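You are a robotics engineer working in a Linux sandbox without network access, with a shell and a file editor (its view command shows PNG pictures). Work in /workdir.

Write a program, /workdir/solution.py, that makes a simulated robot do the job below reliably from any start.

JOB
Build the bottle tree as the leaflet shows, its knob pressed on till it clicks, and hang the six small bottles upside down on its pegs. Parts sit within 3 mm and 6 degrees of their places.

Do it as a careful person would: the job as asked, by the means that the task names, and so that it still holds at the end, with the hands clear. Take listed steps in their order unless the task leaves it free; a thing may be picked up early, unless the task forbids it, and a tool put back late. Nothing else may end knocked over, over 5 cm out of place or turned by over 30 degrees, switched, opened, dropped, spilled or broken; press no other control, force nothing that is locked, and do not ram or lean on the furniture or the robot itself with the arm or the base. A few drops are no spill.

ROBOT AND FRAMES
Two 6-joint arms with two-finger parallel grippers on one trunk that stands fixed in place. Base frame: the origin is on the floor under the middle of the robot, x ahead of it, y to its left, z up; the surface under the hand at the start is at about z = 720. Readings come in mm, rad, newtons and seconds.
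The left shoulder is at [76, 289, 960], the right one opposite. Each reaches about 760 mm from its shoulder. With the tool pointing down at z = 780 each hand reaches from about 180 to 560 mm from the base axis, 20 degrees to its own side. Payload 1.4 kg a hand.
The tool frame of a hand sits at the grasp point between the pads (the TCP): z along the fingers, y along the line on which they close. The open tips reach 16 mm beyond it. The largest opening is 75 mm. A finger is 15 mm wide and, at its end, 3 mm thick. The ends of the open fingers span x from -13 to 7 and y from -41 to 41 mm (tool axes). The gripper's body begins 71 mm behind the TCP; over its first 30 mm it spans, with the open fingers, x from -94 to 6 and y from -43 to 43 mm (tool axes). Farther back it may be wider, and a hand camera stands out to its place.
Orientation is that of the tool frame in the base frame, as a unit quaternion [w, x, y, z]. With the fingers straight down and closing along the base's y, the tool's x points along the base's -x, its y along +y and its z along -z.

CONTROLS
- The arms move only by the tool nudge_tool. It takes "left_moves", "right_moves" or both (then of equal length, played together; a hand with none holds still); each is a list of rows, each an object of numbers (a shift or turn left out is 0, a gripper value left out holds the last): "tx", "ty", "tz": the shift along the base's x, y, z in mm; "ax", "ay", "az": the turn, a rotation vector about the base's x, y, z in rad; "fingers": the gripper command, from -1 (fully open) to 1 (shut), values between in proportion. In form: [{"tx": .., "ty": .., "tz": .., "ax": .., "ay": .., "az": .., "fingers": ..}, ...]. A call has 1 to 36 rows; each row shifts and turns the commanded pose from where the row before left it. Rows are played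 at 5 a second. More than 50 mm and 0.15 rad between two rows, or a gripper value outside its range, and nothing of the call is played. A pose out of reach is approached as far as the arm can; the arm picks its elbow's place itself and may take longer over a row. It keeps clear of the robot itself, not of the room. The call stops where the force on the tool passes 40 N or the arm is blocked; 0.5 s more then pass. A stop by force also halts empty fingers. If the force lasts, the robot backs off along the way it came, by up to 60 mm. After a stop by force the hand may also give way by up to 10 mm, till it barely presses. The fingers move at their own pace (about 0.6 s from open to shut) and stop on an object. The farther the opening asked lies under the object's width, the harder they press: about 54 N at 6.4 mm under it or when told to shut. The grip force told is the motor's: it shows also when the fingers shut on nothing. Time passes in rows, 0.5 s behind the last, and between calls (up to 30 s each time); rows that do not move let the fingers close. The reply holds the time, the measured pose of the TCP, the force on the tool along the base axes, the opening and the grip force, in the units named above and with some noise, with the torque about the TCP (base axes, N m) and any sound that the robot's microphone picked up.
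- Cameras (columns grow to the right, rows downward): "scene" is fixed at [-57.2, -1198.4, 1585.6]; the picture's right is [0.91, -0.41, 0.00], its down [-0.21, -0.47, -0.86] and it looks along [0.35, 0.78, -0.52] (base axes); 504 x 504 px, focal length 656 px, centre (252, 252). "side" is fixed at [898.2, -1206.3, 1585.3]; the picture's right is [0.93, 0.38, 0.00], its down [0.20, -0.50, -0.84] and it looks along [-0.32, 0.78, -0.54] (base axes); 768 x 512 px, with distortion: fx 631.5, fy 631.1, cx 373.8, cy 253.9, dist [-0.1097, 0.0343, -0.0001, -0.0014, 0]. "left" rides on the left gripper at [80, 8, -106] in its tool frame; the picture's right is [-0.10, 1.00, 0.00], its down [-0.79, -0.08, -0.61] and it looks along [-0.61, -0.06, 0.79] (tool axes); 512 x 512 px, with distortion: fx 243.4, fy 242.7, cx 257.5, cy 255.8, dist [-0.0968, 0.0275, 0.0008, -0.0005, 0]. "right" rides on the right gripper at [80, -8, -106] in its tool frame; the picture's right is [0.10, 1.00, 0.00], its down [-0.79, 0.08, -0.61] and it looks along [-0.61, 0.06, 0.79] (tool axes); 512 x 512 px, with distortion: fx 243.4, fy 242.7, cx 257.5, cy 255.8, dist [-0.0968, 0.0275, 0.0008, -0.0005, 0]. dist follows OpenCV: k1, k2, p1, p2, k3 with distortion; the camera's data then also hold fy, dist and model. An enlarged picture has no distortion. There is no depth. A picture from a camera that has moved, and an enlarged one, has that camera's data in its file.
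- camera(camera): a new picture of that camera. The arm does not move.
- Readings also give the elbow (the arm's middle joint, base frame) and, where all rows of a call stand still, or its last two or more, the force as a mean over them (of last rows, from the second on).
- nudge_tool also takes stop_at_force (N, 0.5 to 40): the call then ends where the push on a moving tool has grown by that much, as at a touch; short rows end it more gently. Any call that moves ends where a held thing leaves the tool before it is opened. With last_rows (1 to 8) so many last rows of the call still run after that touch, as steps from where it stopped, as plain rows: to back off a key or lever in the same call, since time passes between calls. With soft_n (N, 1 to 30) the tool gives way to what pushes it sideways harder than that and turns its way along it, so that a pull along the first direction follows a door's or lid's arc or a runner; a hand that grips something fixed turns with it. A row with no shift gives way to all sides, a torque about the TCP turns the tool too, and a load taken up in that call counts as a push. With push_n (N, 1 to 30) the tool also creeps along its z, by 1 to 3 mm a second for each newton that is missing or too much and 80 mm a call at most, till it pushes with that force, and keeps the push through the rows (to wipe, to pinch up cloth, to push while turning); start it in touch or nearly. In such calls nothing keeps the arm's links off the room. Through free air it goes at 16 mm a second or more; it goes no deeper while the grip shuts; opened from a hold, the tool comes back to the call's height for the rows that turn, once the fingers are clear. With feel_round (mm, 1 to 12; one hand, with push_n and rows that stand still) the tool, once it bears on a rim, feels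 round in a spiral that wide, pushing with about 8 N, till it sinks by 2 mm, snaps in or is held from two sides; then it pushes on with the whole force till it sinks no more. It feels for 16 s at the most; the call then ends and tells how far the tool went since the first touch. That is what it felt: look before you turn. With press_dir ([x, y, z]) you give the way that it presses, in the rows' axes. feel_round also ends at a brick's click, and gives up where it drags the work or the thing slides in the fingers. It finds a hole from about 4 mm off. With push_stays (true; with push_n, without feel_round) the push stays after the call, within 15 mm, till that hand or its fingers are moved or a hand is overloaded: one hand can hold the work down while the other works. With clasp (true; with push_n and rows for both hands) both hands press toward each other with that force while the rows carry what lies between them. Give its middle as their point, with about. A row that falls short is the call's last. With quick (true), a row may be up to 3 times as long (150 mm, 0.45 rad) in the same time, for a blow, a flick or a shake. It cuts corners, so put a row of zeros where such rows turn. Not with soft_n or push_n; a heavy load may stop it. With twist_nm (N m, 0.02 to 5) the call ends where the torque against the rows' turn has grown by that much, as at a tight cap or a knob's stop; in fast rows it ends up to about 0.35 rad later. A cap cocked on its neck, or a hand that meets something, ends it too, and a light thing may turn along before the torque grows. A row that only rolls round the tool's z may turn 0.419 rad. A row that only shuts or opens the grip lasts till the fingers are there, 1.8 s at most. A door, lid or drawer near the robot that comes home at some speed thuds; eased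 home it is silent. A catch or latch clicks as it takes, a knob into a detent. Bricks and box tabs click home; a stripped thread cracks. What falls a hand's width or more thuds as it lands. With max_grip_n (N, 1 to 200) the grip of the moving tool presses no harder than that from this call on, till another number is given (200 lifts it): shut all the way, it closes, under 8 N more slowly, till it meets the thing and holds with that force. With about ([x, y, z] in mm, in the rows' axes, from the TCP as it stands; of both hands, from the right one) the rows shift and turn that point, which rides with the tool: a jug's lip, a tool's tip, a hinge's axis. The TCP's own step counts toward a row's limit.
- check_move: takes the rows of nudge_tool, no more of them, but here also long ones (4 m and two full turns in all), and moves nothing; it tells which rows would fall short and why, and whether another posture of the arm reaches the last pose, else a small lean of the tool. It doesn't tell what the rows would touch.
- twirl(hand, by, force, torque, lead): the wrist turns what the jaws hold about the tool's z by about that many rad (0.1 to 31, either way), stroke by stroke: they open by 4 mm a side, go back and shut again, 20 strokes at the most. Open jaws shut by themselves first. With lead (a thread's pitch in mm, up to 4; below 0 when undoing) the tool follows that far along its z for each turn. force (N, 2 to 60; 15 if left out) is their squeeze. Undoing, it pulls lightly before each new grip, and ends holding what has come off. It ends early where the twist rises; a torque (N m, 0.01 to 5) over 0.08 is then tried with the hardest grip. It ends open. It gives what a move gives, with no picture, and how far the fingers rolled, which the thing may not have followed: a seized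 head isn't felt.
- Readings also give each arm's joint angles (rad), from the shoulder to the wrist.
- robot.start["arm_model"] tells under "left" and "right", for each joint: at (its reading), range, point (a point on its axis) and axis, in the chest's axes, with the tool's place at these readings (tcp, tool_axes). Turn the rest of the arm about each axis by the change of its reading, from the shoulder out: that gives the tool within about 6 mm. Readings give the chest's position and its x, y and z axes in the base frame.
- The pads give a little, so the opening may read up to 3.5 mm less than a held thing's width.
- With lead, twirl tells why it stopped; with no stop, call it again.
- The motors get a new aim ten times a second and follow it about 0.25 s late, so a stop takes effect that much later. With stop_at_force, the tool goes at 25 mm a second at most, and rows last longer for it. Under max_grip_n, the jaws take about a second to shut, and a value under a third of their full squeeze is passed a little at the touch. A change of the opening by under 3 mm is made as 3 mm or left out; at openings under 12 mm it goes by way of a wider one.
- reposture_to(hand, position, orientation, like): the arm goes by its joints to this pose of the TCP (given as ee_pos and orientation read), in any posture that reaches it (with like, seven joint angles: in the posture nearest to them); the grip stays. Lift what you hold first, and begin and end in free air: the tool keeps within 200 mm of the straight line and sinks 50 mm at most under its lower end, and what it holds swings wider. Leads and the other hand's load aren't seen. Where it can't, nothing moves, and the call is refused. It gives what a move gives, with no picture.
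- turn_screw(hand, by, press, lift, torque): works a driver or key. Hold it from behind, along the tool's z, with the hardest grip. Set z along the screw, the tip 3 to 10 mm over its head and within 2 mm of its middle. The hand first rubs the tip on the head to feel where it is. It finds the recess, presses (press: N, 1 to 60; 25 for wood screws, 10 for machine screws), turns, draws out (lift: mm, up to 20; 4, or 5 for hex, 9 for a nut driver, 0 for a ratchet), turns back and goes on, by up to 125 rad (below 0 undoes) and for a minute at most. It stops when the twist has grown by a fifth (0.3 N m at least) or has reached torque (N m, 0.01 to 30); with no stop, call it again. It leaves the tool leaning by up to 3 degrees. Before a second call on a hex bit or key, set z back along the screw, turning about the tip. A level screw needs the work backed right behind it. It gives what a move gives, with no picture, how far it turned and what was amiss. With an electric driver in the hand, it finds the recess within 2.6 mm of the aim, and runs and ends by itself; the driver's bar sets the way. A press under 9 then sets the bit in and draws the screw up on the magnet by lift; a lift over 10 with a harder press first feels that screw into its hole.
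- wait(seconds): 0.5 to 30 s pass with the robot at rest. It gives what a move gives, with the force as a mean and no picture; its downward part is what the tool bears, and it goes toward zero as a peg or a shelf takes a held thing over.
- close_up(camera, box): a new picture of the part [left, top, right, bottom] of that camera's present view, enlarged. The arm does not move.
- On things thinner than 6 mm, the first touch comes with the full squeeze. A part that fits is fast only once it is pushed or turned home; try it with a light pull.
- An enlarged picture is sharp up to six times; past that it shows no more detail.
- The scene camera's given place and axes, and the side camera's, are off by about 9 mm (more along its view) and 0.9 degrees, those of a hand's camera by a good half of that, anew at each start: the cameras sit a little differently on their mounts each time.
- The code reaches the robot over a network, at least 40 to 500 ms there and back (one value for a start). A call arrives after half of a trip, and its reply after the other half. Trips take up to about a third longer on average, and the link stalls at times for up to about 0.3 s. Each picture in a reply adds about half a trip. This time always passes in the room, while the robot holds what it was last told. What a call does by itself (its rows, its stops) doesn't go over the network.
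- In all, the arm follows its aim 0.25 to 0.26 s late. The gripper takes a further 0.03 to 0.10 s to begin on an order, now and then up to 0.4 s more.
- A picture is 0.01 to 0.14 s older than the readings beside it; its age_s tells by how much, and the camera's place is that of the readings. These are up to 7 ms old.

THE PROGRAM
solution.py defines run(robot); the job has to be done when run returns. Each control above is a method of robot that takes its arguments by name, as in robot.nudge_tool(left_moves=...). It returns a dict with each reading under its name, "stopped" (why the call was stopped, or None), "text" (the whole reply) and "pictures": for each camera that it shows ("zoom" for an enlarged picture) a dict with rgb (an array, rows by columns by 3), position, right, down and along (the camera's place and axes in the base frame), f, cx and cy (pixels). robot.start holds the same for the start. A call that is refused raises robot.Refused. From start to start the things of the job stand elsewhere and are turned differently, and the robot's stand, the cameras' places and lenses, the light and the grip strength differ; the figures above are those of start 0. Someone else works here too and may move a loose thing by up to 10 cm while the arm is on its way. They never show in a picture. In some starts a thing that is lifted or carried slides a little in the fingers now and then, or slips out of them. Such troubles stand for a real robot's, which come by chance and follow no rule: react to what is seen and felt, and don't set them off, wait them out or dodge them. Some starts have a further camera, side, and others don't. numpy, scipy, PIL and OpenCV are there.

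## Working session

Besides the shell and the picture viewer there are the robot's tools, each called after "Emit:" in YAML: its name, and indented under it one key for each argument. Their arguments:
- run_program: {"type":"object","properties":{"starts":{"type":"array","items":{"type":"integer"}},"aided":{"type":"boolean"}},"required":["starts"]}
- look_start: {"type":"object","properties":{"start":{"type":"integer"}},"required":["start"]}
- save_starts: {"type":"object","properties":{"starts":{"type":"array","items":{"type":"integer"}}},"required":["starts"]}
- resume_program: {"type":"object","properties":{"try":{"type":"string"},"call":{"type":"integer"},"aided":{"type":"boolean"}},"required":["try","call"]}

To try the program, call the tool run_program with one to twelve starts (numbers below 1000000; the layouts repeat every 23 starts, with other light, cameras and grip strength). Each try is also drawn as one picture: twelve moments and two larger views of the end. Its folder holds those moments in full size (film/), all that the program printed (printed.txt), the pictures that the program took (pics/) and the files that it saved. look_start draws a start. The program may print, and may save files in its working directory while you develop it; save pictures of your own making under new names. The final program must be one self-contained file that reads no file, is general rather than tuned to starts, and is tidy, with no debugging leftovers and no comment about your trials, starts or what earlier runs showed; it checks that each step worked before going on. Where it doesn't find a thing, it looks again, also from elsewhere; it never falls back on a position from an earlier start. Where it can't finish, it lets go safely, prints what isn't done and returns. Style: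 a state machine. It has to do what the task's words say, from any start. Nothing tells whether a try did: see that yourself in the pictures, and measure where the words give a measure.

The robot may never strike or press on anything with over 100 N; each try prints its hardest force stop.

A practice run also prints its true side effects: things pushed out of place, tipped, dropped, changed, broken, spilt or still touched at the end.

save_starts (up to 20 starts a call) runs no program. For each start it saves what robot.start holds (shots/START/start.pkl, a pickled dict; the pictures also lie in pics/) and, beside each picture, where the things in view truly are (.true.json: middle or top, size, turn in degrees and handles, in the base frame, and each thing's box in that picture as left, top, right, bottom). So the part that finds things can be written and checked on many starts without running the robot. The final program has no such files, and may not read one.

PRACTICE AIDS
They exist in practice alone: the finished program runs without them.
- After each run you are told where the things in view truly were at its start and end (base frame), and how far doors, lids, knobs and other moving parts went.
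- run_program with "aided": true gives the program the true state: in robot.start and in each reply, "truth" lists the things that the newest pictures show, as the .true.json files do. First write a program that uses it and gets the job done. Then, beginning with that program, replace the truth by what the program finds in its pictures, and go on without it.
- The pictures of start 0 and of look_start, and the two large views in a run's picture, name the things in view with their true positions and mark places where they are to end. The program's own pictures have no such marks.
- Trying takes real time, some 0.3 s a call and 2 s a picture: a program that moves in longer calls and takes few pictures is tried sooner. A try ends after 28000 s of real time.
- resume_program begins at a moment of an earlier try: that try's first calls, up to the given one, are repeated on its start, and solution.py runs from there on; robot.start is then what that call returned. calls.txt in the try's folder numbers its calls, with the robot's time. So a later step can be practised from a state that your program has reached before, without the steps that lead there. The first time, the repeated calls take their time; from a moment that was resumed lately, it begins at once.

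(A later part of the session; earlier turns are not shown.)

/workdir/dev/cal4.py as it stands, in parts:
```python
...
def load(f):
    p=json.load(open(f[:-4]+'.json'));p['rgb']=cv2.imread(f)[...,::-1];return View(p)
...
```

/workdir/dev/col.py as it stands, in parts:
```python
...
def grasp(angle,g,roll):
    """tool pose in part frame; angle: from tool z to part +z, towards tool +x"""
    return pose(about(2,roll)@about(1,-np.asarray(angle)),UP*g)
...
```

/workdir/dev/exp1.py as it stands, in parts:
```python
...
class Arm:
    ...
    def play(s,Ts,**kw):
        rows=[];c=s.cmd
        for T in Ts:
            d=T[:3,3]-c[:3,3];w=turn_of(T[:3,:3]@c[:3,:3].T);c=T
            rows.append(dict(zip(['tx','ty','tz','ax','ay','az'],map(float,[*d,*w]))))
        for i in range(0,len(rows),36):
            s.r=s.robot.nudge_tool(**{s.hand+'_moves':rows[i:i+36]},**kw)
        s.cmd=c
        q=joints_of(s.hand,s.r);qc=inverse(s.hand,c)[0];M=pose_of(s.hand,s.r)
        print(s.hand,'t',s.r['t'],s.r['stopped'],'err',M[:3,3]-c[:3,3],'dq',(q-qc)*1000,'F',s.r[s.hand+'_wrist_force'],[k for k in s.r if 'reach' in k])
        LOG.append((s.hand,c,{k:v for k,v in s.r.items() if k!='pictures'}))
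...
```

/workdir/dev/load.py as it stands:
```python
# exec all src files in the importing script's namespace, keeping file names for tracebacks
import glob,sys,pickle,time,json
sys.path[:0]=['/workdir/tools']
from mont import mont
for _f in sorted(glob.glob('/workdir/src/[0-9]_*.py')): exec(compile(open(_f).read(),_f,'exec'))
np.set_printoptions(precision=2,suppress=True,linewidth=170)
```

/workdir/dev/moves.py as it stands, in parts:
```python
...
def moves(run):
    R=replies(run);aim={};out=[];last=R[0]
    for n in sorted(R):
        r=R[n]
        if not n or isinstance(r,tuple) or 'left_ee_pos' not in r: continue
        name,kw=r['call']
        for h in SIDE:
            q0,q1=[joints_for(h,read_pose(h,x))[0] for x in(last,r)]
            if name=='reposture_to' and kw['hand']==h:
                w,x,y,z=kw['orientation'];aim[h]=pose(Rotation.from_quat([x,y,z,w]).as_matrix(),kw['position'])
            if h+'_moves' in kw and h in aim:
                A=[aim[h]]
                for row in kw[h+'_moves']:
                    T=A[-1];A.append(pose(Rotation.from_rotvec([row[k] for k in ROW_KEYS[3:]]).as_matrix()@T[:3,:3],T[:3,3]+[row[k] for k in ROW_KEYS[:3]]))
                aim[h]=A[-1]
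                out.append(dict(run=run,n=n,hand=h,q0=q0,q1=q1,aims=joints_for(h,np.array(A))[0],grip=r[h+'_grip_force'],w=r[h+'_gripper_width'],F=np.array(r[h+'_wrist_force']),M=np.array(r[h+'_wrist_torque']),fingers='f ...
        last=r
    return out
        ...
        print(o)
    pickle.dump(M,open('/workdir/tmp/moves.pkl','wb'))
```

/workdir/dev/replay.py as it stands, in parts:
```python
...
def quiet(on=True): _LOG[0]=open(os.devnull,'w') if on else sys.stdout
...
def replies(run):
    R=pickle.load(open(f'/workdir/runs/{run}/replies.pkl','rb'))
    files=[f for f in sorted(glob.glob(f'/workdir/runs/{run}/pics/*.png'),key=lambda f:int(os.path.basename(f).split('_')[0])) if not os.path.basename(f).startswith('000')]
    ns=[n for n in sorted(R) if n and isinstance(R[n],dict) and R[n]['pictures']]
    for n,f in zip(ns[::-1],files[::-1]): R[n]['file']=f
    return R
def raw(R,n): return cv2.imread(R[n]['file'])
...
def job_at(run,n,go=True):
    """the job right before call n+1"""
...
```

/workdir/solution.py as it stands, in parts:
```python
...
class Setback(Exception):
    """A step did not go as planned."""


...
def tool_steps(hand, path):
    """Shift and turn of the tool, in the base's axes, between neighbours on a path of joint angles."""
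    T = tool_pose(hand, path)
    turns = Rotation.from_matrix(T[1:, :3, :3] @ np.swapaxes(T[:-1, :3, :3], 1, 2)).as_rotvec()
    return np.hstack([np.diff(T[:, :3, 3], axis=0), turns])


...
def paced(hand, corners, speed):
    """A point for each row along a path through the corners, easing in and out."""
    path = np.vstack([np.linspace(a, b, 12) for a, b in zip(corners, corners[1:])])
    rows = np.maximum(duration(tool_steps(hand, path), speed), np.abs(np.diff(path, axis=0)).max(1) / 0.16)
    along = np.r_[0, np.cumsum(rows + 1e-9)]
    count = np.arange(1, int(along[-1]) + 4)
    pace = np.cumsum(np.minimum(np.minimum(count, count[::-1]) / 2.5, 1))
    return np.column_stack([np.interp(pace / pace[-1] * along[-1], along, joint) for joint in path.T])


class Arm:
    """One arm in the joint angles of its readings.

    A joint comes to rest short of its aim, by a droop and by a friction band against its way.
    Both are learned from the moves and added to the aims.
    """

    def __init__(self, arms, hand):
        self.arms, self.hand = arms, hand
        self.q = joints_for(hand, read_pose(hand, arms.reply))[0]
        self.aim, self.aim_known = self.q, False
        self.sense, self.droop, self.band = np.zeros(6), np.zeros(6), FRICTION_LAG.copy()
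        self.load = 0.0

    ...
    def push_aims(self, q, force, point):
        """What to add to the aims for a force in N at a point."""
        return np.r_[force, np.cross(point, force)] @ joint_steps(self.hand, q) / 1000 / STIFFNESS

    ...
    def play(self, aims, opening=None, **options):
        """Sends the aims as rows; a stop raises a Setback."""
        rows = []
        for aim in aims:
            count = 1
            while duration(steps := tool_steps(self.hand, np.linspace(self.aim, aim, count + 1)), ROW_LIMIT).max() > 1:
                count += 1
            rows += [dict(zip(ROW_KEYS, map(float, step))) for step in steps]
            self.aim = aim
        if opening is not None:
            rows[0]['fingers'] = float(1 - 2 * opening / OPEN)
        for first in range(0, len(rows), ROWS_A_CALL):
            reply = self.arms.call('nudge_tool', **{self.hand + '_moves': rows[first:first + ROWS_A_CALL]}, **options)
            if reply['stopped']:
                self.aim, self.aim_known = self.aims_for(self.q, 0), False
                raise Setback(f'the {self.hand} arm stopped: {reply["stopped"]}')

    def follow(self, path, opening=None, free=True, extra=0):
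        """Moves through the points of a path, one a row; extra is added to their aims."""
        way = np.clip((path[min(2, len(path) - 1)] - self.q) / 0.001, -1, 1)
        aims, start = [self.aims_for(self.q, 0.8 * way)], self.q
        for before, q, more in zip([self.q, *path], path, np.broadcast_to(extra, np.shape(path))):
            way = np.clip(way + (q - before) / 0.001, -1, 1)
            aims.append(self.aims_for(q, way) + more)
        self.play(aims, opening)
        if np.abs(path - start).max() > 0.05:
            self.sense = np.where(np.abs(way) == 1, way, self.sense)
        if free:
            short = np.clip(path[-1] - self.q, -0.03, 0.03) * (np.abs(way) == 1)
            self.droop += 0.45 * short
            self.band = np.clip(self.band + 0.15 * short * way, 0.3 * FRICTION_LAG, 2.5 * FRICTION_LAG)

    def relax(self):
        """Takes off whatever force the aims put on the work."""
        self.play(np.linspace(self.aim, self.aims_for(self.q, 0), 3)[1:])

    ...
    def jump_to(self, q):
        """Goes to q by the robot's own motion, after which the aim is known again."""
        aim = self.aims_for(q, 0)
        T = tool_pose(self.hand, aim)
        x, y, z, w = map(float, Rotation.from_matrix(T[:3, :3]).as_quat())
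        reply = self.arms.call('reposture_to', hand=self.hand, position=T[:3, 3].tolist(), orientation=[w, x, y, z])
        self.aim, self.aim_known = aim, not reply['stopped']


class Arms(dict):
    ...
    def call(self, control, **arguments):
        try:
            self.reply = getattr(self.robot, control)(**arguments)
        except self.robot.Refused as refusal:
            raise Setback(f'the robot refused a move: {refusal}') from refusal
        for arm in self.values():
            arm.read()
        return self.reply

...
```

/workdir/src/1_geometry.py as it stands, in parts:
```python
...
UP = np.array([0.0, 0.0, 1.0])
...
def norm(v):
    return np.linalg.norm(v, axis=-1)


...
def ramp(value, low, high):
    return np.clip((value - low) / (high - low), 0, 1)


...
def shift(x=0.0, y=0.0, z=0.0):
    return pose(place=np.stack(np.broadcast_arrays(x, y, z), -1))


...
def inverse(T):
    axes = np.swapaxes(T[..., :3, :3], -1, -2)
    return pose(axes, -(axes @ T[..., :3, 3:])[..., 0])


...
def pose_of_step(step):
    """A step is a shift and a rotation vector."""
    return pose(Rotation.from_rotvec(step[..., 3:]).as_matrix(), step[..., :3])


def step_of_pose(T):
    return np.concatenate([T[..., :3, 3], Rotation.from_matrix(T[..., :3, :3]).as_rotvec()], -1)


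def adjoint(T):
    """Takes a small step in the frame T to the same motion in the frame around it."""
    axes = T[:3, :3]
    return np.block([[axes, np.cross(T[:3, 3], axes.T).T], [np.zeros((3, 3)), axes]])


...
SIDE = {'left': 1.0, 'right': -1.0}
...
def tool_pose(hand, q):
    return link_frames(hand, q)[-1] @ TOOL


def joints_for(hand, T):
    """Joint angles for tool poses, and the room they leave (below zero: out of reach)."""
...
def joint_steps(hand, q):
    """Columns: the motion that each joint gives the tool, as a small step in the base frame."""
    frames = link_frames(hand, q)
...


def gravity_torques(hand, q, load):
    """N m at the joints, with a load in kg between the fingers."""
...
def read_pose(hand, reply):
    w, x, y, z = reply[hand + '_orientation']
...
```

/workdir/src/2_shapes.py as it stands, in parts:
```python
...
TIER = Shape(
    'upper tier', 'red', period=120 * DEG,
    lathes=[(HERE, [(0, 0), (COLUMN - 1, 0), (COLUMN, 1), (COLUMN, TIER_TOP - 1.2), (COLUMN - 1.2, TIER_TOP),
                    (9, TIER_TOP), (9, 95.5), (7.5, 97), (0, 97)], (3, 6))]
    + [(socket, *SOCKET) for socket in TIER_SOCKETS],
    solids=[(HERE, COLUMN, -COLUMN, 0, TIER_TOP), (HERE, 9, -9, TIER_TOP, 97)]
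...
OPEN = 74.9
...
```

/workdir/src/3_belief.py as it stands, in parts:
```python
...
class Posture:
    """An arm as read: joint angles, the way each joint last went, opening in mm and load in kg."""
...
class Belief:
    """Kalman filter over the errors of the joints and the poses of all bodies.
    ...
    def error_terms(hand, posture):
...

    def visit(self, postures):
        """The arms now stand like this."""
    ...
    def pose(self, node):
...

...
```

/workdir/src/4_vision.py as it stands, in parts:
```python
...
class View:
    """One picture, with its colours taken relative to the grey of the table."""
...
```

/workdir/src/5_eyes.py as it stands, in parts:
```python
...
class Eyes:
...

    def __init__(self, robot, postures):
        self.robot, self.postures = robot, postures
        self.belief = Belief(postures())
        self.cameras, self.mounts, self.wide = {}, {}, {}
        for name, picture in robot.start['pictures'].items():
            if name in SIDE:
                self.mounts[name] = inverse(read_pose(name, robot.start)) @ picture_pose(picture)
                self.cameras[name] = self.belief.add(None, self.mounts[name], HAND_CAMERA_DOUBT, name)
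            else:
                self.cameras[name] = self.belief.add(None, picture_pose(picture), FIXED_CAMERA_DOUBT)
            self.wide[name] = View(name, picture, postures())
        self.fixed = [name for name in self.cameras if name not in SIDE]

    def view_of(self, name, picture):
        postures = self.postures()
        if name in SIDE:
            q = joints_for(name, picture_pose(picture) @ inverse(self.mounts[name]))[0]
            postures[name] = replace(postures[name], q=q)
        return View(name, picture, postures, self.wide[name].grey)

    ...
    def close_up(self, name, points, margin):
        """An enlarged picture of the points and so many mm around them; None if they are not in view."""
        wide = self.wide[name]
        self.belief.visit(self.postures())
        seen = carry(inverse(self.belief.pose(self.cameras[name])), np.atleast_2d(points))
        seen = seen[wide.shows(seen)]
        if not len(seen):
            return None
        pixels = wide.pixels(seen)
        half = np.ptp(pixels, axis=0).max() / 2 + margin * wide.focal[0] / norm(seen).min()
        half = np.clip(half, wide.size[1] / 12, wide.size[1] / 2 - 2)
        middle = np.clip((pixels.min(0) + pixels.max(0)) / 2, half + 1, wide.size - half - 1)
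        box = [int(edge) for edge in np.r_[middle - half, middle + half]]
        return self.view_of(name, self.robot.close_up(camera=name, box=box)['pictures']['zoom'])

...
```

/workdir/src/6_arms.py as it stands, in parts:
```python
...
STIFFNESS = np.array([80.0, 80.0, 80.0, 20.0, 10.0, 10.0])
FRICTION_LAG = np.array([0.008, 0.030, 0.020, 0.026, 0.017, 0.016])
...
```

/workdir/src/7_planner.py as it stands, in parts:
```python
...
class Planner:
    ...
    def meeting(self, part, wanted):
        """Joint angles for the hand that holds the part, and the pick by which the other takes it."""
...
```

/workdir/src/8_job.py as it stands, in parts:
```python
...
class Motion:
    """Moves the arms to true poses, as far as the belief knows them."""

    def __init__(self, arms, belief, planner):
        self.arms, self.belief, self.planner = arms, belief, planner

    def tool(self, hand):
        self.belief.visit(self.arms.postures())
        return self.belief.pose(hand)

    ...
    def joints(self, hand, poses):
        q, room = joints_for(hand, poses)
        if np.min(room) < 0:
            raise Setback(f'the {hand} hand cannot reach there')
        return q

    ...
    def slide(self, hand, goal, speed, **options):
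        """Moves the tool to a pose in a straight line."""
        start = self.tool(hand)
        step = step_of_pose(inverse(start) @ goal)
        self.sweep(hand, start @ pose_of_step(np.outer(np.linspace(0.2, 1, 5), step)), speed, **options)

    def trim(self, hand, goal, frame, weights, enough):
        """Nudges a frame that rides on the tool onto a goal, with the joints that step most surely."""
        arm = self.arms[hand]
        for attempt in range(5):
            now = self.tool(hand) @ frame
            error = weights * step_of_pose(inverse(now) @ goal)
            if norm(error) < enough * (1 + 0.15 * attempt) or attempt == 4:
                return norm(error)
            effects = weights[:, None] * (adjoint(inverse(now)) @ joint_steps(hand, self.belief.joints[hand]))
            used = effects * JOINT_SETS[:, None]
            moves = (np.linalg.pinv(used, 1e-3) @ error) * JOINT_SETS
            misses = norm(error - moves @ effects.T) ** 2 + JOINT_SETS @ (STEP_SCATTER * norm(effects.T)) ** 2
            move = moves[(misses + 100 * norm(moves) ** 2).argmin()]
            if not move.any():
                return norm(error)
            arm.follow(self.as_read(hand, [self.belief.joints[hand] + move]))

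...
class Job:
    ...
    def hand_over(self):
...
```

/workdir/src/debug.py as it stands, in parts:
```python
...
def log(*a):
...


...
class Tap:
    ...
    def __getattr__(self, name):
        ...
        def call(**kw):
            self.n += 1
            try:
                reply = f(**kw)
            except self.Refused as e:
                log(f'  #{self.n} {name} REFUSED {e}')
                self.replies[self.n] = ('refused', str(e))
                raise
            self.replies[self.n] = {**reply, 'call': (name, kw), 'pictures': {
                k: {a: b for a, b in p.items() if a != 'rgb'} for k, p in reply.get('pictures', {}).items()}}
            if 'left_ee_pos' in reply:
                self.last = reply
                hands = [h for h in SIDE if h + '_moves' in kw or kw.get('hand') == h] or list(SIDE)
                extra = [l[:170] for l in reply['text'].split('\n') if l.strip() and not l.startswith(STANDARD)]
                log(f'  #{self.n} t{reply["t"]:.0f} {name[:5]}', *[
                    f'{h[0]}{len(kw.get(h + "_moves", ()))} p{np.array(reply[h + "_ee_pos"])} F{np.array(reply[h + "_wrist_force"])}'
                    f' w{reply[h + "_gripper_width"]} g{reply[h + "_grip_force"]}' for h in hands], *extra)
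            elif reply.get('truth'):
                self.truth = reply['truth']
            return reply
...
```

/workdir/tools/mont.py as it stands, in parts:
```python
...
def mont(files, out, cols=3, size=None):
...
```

```bash
cd /workdir/dev && cat > tmp_a.py <<'E'
from replay import *
quiet()
J,r=job_at('012_start0',212);B=J.belief;part=J.pick.part
q,pick=J.planner.meeting(part,J.hold)
P=tool_pose('right',q)@part.local
print(q,P,joints_for('left',P@pick.grasp@shift(z=np.array([0,-35,-70]))))
try: J.hand_over()
except (Setback,Done) as e: print(e)
print(B.joints['right'],B.pose(part),joints_for('left',B.pose(part)@pick.grasp@shift(z=np.array([0,-35,-70]))))
E
python tmp_a.py
```

```text
[ 0.8  1.   0.2 -1.   0.4  1.7] [[  0.9   0.3   0.4 357.5]
 [  0.4   0.   -0.9 319.4]
 [ -0.3   1.   -0.1 897.3]
 [  0.    0.    0.    1. ]] (array([[ 0.5,  0.3,  0.8,  0.4, -1. , -1.4],
       [ 0.6,  0.3,  0.7,  0.7, -1. , -1.2],
       [ 0.7,  0.3,  0.6,  0.9, -1. , -1. ]]), array([0.5, 0.5, 0.6]))

[ 0.1  0.2  0.5  0.1 -0.   0.1] [[   1.    -0.     0.   496.6]
 [   0.     1.    -0.  -272.2]
 [  -0.     0.     1.   770.8]
 [   0.     0.     0.     1. ]] (array([[-0.9,  2.1, -1.3, -1.8, -0.1,  3. ],
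       [-0.9,  2.2, -1.3, -1.9, -0.1,  3. ],
       [-0.9,  2.2, -1.3, -1.9, -0.1,  3. ]]), array([-1., -1., -1.]))
```

```bash
cd /workdir/dev && cat > tmp_a.py <<'E'
from replay import *
M=pickle.load(open('/workdir/tmp/moves.pkl','rb'))
R=replies('012_start0');print({k:v for k,v in R[54].items() if k not in R[53]})
base=np.array([8,10,10,17,16,15.]);K=STIFFNESS
S={}
for m in M:
    tau=gravity_torques(m['hand'],m['q1'],0)
    for j in range(6):
        A=m['aims'][:,j];dq=m['q1'][j]-m['q0'][j];s=np.sign(dq)
        contact=m['fingers'] and len(A)<4 or (m['grip']>5 and (len(A) in(11,13) or m['w']>30))
        ok=abs(dq)>.003 and not contact and (A*s).max()-A[-1]*s<.002 and (np.diff(A)*s)[-4:].min()>-.003
        lag=(A[-1]-m['q1'][j])*1e3
        if ok and 0<lag*s<55: S.setdefault((m['run'],m['hand'],j),[]).append((lag,s,tau[j],abs(dq),m['q1'][j],len(A)))
def err(j,a,b,c,mu,L,b0):
    E=[]
    for k,v in S.items():
        if k[2]!=j: continue
        d=0;band=b0;loc=0;qp=0
        for lag,s,t,dq,q,n in v:
            loc*=np.exp(-abs(q-qp)/L);qp=q
            e=lag-(d+s*(band+loc+mu*abs(t)/K[j]*1e3));E.append((e,dq));d+=a*e;band+=b*e*s;loc+=c*e*s
    E=np.array(E);return np.sqrt(np.mean(E[:,0]**2)),np.sqrt(np.mean(E[E[:,1]<.06,0]**2))
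import itertools
for j in range(6):
    res=sorted((err(j,*p)[0],p) for p in itertools.product((0,.05,.1,.2,.45),(0,.05,.15),(0,.4),(0,.144),(.03,),base[j]+np.array([-2,0,2,6,10,14])))
    print(j+1,'old %.1f/%.1f'%err(j,.45,.15,0,0,1,FRICTION_LAG[j]*1e3),'new %.1f/%.1f'%err(j,.08,.06,0,.144,1,base[j]),[(round(r,1),tuple(map(float,p))) for r,p in res[:2]])
E
python tmp_a.py
```

```text
{'heard': 'snap'}
1 old 3.8/3.8 new 3.5/3.6 [(np.float64(3.4), (0.0, 0.05, 0.4, 0.0, 0.03, 8.0)), (np.float64(3.4), (0.0, 0.05, 0.4, 0.144, 0.03, 8.0))]
2 old 9.3/8.5 new 5.3/6.9 [(np.float64(5.2), (0.1, 0.05, 0.4, 0.144, 0.03, 10.0)), (np.float64(5.2), (0.1, 0.05, 0.4, 0.144, 0.03, 12.0))]
3 old 7.9/8.1 new 7.2/7.0 [(np.float64(7.2), (0.1, 0.05, 0.4, 0.144, 0.03, 10.0)), (np.float64(7.2), (0.1, 0.05, 0.0, 0.144, 0.03, 10.0))]
4 old 8.4/7.9 new 7.9/8.4 [(np.float64(7.9), (0.05, 0.05, 0.0, 0.0, 0.03, 27.0)), (np.float64(7.9), (0.1, 0.05, 0.0, 0.0, 0.03, 27.0))]
5 old 7.5/6.4 new 6.4/5.4 [(np.float64(6.2), (0.0, 0.05, 0.0, 0.144, 0.03, 18.0)), (np.float64(6.2), (0.0, 0.15, 0.0, 0.144, 0.03, 18.0))]
6 old 6.3/5.2 new 5.7/4.2 [(np.float64(5.6), (0.1, 0.05, 0.4, 0.0, 0.03, 17.0)), (np.float64(5.6), (0.1, 0.05, 0.0, 0.0, 0.03, 17.0))]
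```

```bash
cd /workdir
cat > src/6_arms.py <<'E'
# ----------------------------------------------------------------------------------------- arms

class Setback(Exception):
    """A step did not go as planned."""


ROW_KEYS = ('tx', 'ty', 'tz', 'ax', 'ay', 'az')
ROW_LIMIT, ROWS_A_CALL = (49.0, 0.148), 36
BRISK, CAREFUL, SLOW = (42.0, 0.125), (18.0, 0.08), (7.0, 0.04)
STIFFNESS = np.array([80.0, 80.0, 80.0, 20.0, 10.0, 10.0])
IDLE_BAND, FRICTION = np.array([0.008, 0.010, 0.010, 0.019, 0.017, 0.016]), 0.144
STEP_SCATTER = np.array([0.0025, 0.006, 0.007, 0.007, 0.004, 0.004])
BACKLASH = 0.0023
JOINT_SETS = (np.arange(64)[:, None] >> np.arange(6)) % 2


def tool_steps(hand, path):
    """Shift and turn of the tool, in the base's axes, between neighbours on a path of joint angles."""
    T = tool_pose(hand, path)
    turns = Rotation.from_matrix(T[1:, :3, :3] @ np.swapaxes(T[:-1, :3, :3], 1, 2)).as_rotvec()
    return np.hstack([np.diff(T[:, :3, 3], axis=0), turns])


def duration(steps, speed):
    return np.maximum(norm(steps[:, :3]) / speed[0], norm(steps[:, 3:]) / speed[1])


def paced(hand, corners, speed):
    """A point for each row along a path through the corners, easing in and out."""
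    path = np.vstack([np.linspace(a, b, 12) for a, b in zip(corners, corners[1:])])
    rows = np.maximum(duration(tool_steps(hand, path), speed), np.abs(np.diff(path, axis=0)).max(1) / 0.16)
    along = np.r_[0, np.cumsum(rows + 1e-9)]
    count = np.arange(1, int(along[-1]) + 4)
    pace = np.cumsum(np.minimum(np.minimum(count, count[::-1]) / 2.5, 1))
    return np.column_stack([np.interp(pace / pace[-1] * along[-1], along, joint) for joint in path.T])


class Arm:
    """One arm in the joint angles of its readings.

    A joint comes to rest short of its aim, by a droop and by a friction band against its way.
    Both are learned from the moves and added to the aims.
    """

    def __init__(self, arms, hand):
        self.arms, self.hand = arms, hand
        self.q = joints_for(hand, read_pose(hand, arms.reply))[0]
        self.aim, self.aim_known = self.q, False
        self.sense, self.droop, self.band = np.zeros(6), np.zeros(6), IDLE_BAND
        self.load = 0.0

    @property
    def opening(self):
        return self.arms.reply[self.hand + '_gripper_width']

    @property
    def grip(self):
        return self.arms.reply[self.hand + '_grip_force']

    def read(self):
        q = joints_for(self.hand, read_pose(self.hand, self.arms.reply))[0]
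        self.sense = np.clip(self.sense + (q - self.q) / BACKLASH, -1, 1)
        self.q = q

    def push_aims(self, q, force, point):
        """What to add to the aims for a force in N at a point."""
        return np.r_[force, np.cross(point, force)] @ joint_steps(self.hand, q) / 1000 / STIFFNESS

    def aims_for(self, q, way):
        band = self.band + FRICTION * np.abs(gravity_torques(self.hand, q, self.load)) / STIFFNESS
        lift = self.push_aims(q, 9.81 * self.load * UP, tool_pose(self.hand, q)[:3, 3])
        return q + self.droop + way * band + lift

    def play(self, aims, opening=None):
        """Sends the aims as rows; a stop raises a Setback."""
        rows = []
        for aim in aims:
            count = 1
            while duration(steps := tool_steps(self.hand, np.linspace(self.aim, aim, count + 1)), ROW_LIMIT).max() > 1:
                count += 1
            rows += [dict(zip(ROW_KEYS, map(float, step))) for step in steps]
            self.aim = aim
        if opening is not None:
            rows[0]['fingers'] = float(1 - 2 * opening / OPEN)
        self.aim_known = False
        for first in range(0, len(rows), ROWS_A_CALL):
            reply = self.arms.call('nudge_tool', **{self.hand + '_moves': rows[first:first + ROWS_A_CALL]})
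            if reply['stopped']:
                raise Setback(f'the {self.hand} arm stopped: {reply["stopped"]}')
        self.aim_known = True

    def follow(self, path, opening=None, free=True, extra=0):
        """Moves through the points of a path, one a row; extra is added to their aims."""
        way = np.clip((path[min(2, len(path) - 1)] - self.q) / 0.001, -1, 1)
        aims = [self.aims_for(self.q, 0.8 * way)]
        for before, q, more in zip([self.q, *path], path, np.broadcast_to(extra, np.shape(path))):
            way = np.clip(way + (q - before) / 0.001, -1, 1)
            aims.append(self.aims_for(q, way) + more)
        far = np.abs(path - self.q).max() > 0.05
        self.play(aims, opening)
        if free:
            short = np.clip(path[-1] - self.q, -0.02, 0.02) * (np.abs(way) == 1)
            self.droop = self.droop + 0.08 * short
            self.band = np.clip(self.band + 0.06 * short * way, 0.3 * IDLE_BAND, 2.5 * IDLE_BAND)
            if far:
                self.sense = np.where(np.abs(way) == 1, way, self.sense)
                self.arms.report()

    def relax(self):
        """Takes off whatever force the aims put on the work."""
        self.play(np.linspace(self.aim, self.aims_for(self.q, 0), 3)[1:])

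    def set_fingers(self, opening):
        self.play([self.aim], opening)
        for _ in range(3):
            before = self.opening
            if abs(before - opening) < 2 or (before > opening and self.grip > 20):
                break
            self.play([self.aim])
            if abs(self.opening - before) < 0.5:
                break

    def jump_to(self, q):
        """Goes to q by the robot's own motion, after which the aim is known again."""
        self.aim = self.aims_for(q, 0)
        T = tool_pose(self.hand, self.aim)
        x, y, z, w = map(float, Rotation.from_matrix(T[:3, :3]).as_quat())
        reply = self.arms.call('reposture_to', hand=self.hand, position=T[:3, 3].tolist(), orientation=[w, x, y, z])
        if reply['stopped']:
            raise Setback(f'the {self.hand} arm stopped: {reply["stopped"]}')
        self.aim_known = True


class Arms(dict):
    """Both arms, the last reply of the robot, and the belief that follows its readings."""

    def __init__(self, robot):
        super().__init__()
        self.robot, self.reply, self.heard = robot, robot.start, ''
        self.update({hand: Arm(self, hand) for hand in SIDE})
        self.belief = Belief(self.postures())

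    def call(self, control, **arguments):
        try:
            self.reply = getattr(self.robot, control)(**arguments)
        except self.robot.Refused as refusal:
            raise Setback(f'the robot refused a move: {refusal}') from refusal
        self.heard += str(self.reply.get('heard') or '')
        for arm in self.values():
            arm.read()
        self.report()
        return self.reply

    def postures(self):
        return {hand: Posture(arm.q, arm.sense, arm.opening, arm.load) for hand, arm in self.items()}

    def report(self):
        self.belief.visit(self.postures())


class Motion:
    """Moves the arms to true poses, as far as the belief knows them."""

    def __init__(self, arms, planner):
        self.arms, self.belief, self.planner = arms, arms.belief, planner

    def as_read(self, hand, path):
        arm, belief = self.arms[hand], self.belief
        sense, result = arm.sense, []
        for before, q in zip([belief.joints[hand], *path], path):
            sense = np.clip(sense + (q - before) / BACKLASH, -1, 1)
            result.append(q - belief.error_terms(hand, Posture(q, sense, 0, arm.load)) @ belief.errors[hand])
        return np.array(result)

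    @staticmethod
    def joints(hand, poses):
        q, room = joints_for(hand, poses)
        if np.min(room) < 0:
            raise Setback(f'the {hand} hand cannot reach there')
        return q

    def travel(self, hand, goal, opening=None):
        arm = self.arms[hand]
        corners = self.planner.way(hand, goal, max(arm.opening, opening or 0))
        arm.follow(self.as_read(hand, paced(hand, corners, BRISK)), opening)

    def park(self, hand):
        rest = self.planner.rest(hand)
        if np.abs(self.belief.joints[hand] - rest).max() > 0.1:
            self.travel(hand, rest)

    def sweep(self, hand, poses, speed, free=True):
        corners = np.vstack([self.belief.joints[hand], self.joints(hand, poses)])
        self.arms[hand].follow(self.as_read(hand, paced(hand, corners, speed)), free=free)

    def slide(self, hand, goal, speed, free=True):
        """Moves the tool to a pose in a straight line."""
        start = self.belief.pose(hand)
        step = step_of_pose(inverse(start) @ goal)
        self.sweep(hand, start @ pose_of_step(np.outer(np.linspace(0.2, 1, 5), step)), speed, free)

    def effects(self, hand, frame):
        """How each joint moves a frame that rides on the tool, as a small step in that frame."""
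        return adjoint(inverse(self.belief.pose(hand) @ frame)) @ joint_steps(hand, self.belief.joints[hand])

    def trim(self, hand, goal, frame, weights, enough):
        """Nudges a frame that rides on the tool onto a goal, with the joints that step most surely."""
        for attempt in range(6):
            error = weights * step_of_pose(inverse(self.belief.pose(hand) @ frame) @ goal)
            effects = weights[:, None] * self.effects(hand, frame)
            moves = (np.linalg.pinv(effects * JOINT_SETS[:, None], 1e-3) @ error) * JOINT_SETS
            misses = norm(error - moves @ effects.T) ** 2 + 0.5 * JOINT_SETS @ (STEP_SCATTER * norm(effects.T)) ** 2
            move = moves[(misses + 100 * norm(moves) ** 2).argmin()]
            if norm(error) < enough * (1 + 0.12 * attempt) or not move.any():
                break
            self.arms[hand].follow(self.as_read(hand, [self.belief.joints[hand] + move]))

    def rub(self, hand, frame, centre, radius, force):
        """Pushes a frame along its -z while the wrist takes it in a spiral round a centre nearby."""
        arm, T = self.arms[hand], self.belief.pose(hand) @ frame
        effects = self.effects(hand, frame)
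        wrist = np.array([0, 0, 0, 0.7, 1, 0.5])
        sideways = wrist[:, None] * np.linalg.pinv(effects[:2] * wrist)
        ahead = -np.linalg.pinv(effects, 1e-4)[:, 2]
        row = np.arange(1, 25 if radius > 1.5 else 13)
        size = radius * np.sqrt(np.sin(np.pi * ramp(row, 0, len(row) - 2)).clip(0))
        spiral = np.outer(ramp(row, 0, 3), centre) + size[:, None] * np.c_[np.cos(row * 0.85), np.sin(row * 0.85)]
        path = arm.q + spiral @ sideways.T + np.outer(ramp(row, 0, 3) + ramp(row, len(row) - 3, len(row)), ahead)
        push = arm.push_aims(arm.q, -force * T[:3, 2], T[:3, 3])
        arm.follow(path, free=False, extra=np.outer(ramp(row, 0, 3 + force / 4), push))
E
python - <<'E'
p='/workdir/src/5_eyes.py';s=open(p).read()
s=s.replace('''    def __init__(self, robot, postures):
        self.robot, self.postures = robot, postures
        self.belief = Belief(postures())
''','''    def __init__(self, robot, arms):
        self.robot, self.arms, self.belief = robot, arms, arms.belief
''')
s=s.replace("View(name, picture, postures())","View(name, picture, arms.postures())")
s=s.replace("postures = self.postures()","postures = self.arms.postures()")
s=s.replace("        self.belief.visit(self.postures())\n","")
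open(p,'w').write(s)
E
cat > dev/tmp_a.py <<'E'
import cv2,sys
sys.path.append('/workdir/tools');from mont import mont
o='/workdir/runs/012_start0/ov/'
mont([o+'061.jpg',o+'024.jpg',o+'030.jpg'],'/workdir/tmp/m1.png',3)
E
python dev/tmp_a.py
```

```text
(no output)
```

View /workdir/tmp/m1.png

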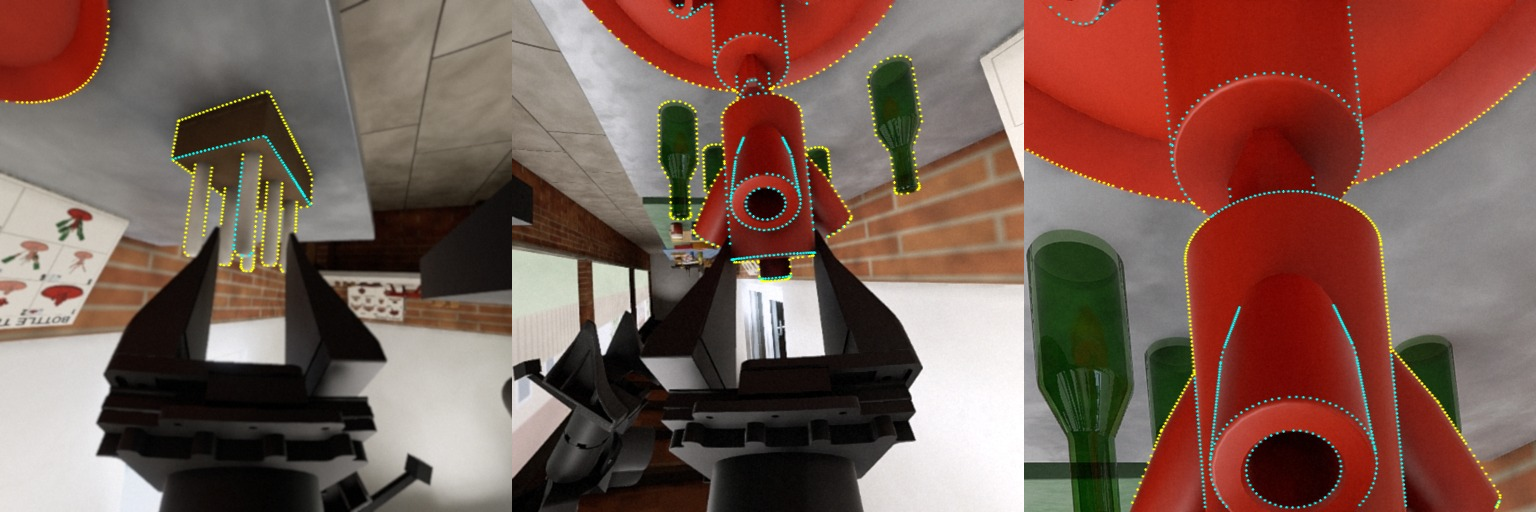

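```bash
cd /workdir && wc -l src/*.py dev/*.py tools/*.py && ls runs | tail -5
```

```text
   175 src/1_geometry.py
   255 src/2_shapes.py
   145 src/3_belief.py
   259 src/4_vision.py
   154 src/5_eyes.py
   230 src/6_arms.py
   341 src/7_planner.py
   293 src/8_job.py
   178 src/debug.py
    27 dev/cal1.py
    55 dev/cal2.py
    24 dev/cal3.py
    28 dev/cal4.py
    14 dev/cal5.py
    36 dev/cal6.py
    50 dev/col.py
    18 dev/collect.py
    21 dev/d_way.py
    70 dev/exp1.py
    66 dev/finger.py
    12 dev/grip.py
    87 dev/kin.py
     6 dev/load.py
    34 dev/moves.py
    25 dev/reach1.py
    18 dev/reach2.py
    38 dev/replay.py
    27 dev/resid.py
     8 dev/show.py
    21 dev/stiff.py
    26 dev/stiff2.py
     7 dev/stiff3.py
    49 dev/t_plan.py
    32 dev/t_survey.py
     4 dev/tmp_a.py
    99 dev/vis0.py
    11 tools/build.py
    12 tools/mont.py
    17 tools/summ.py
  2972 total
011_start54
012_start0
012_start16
012_start4
012_start6
```

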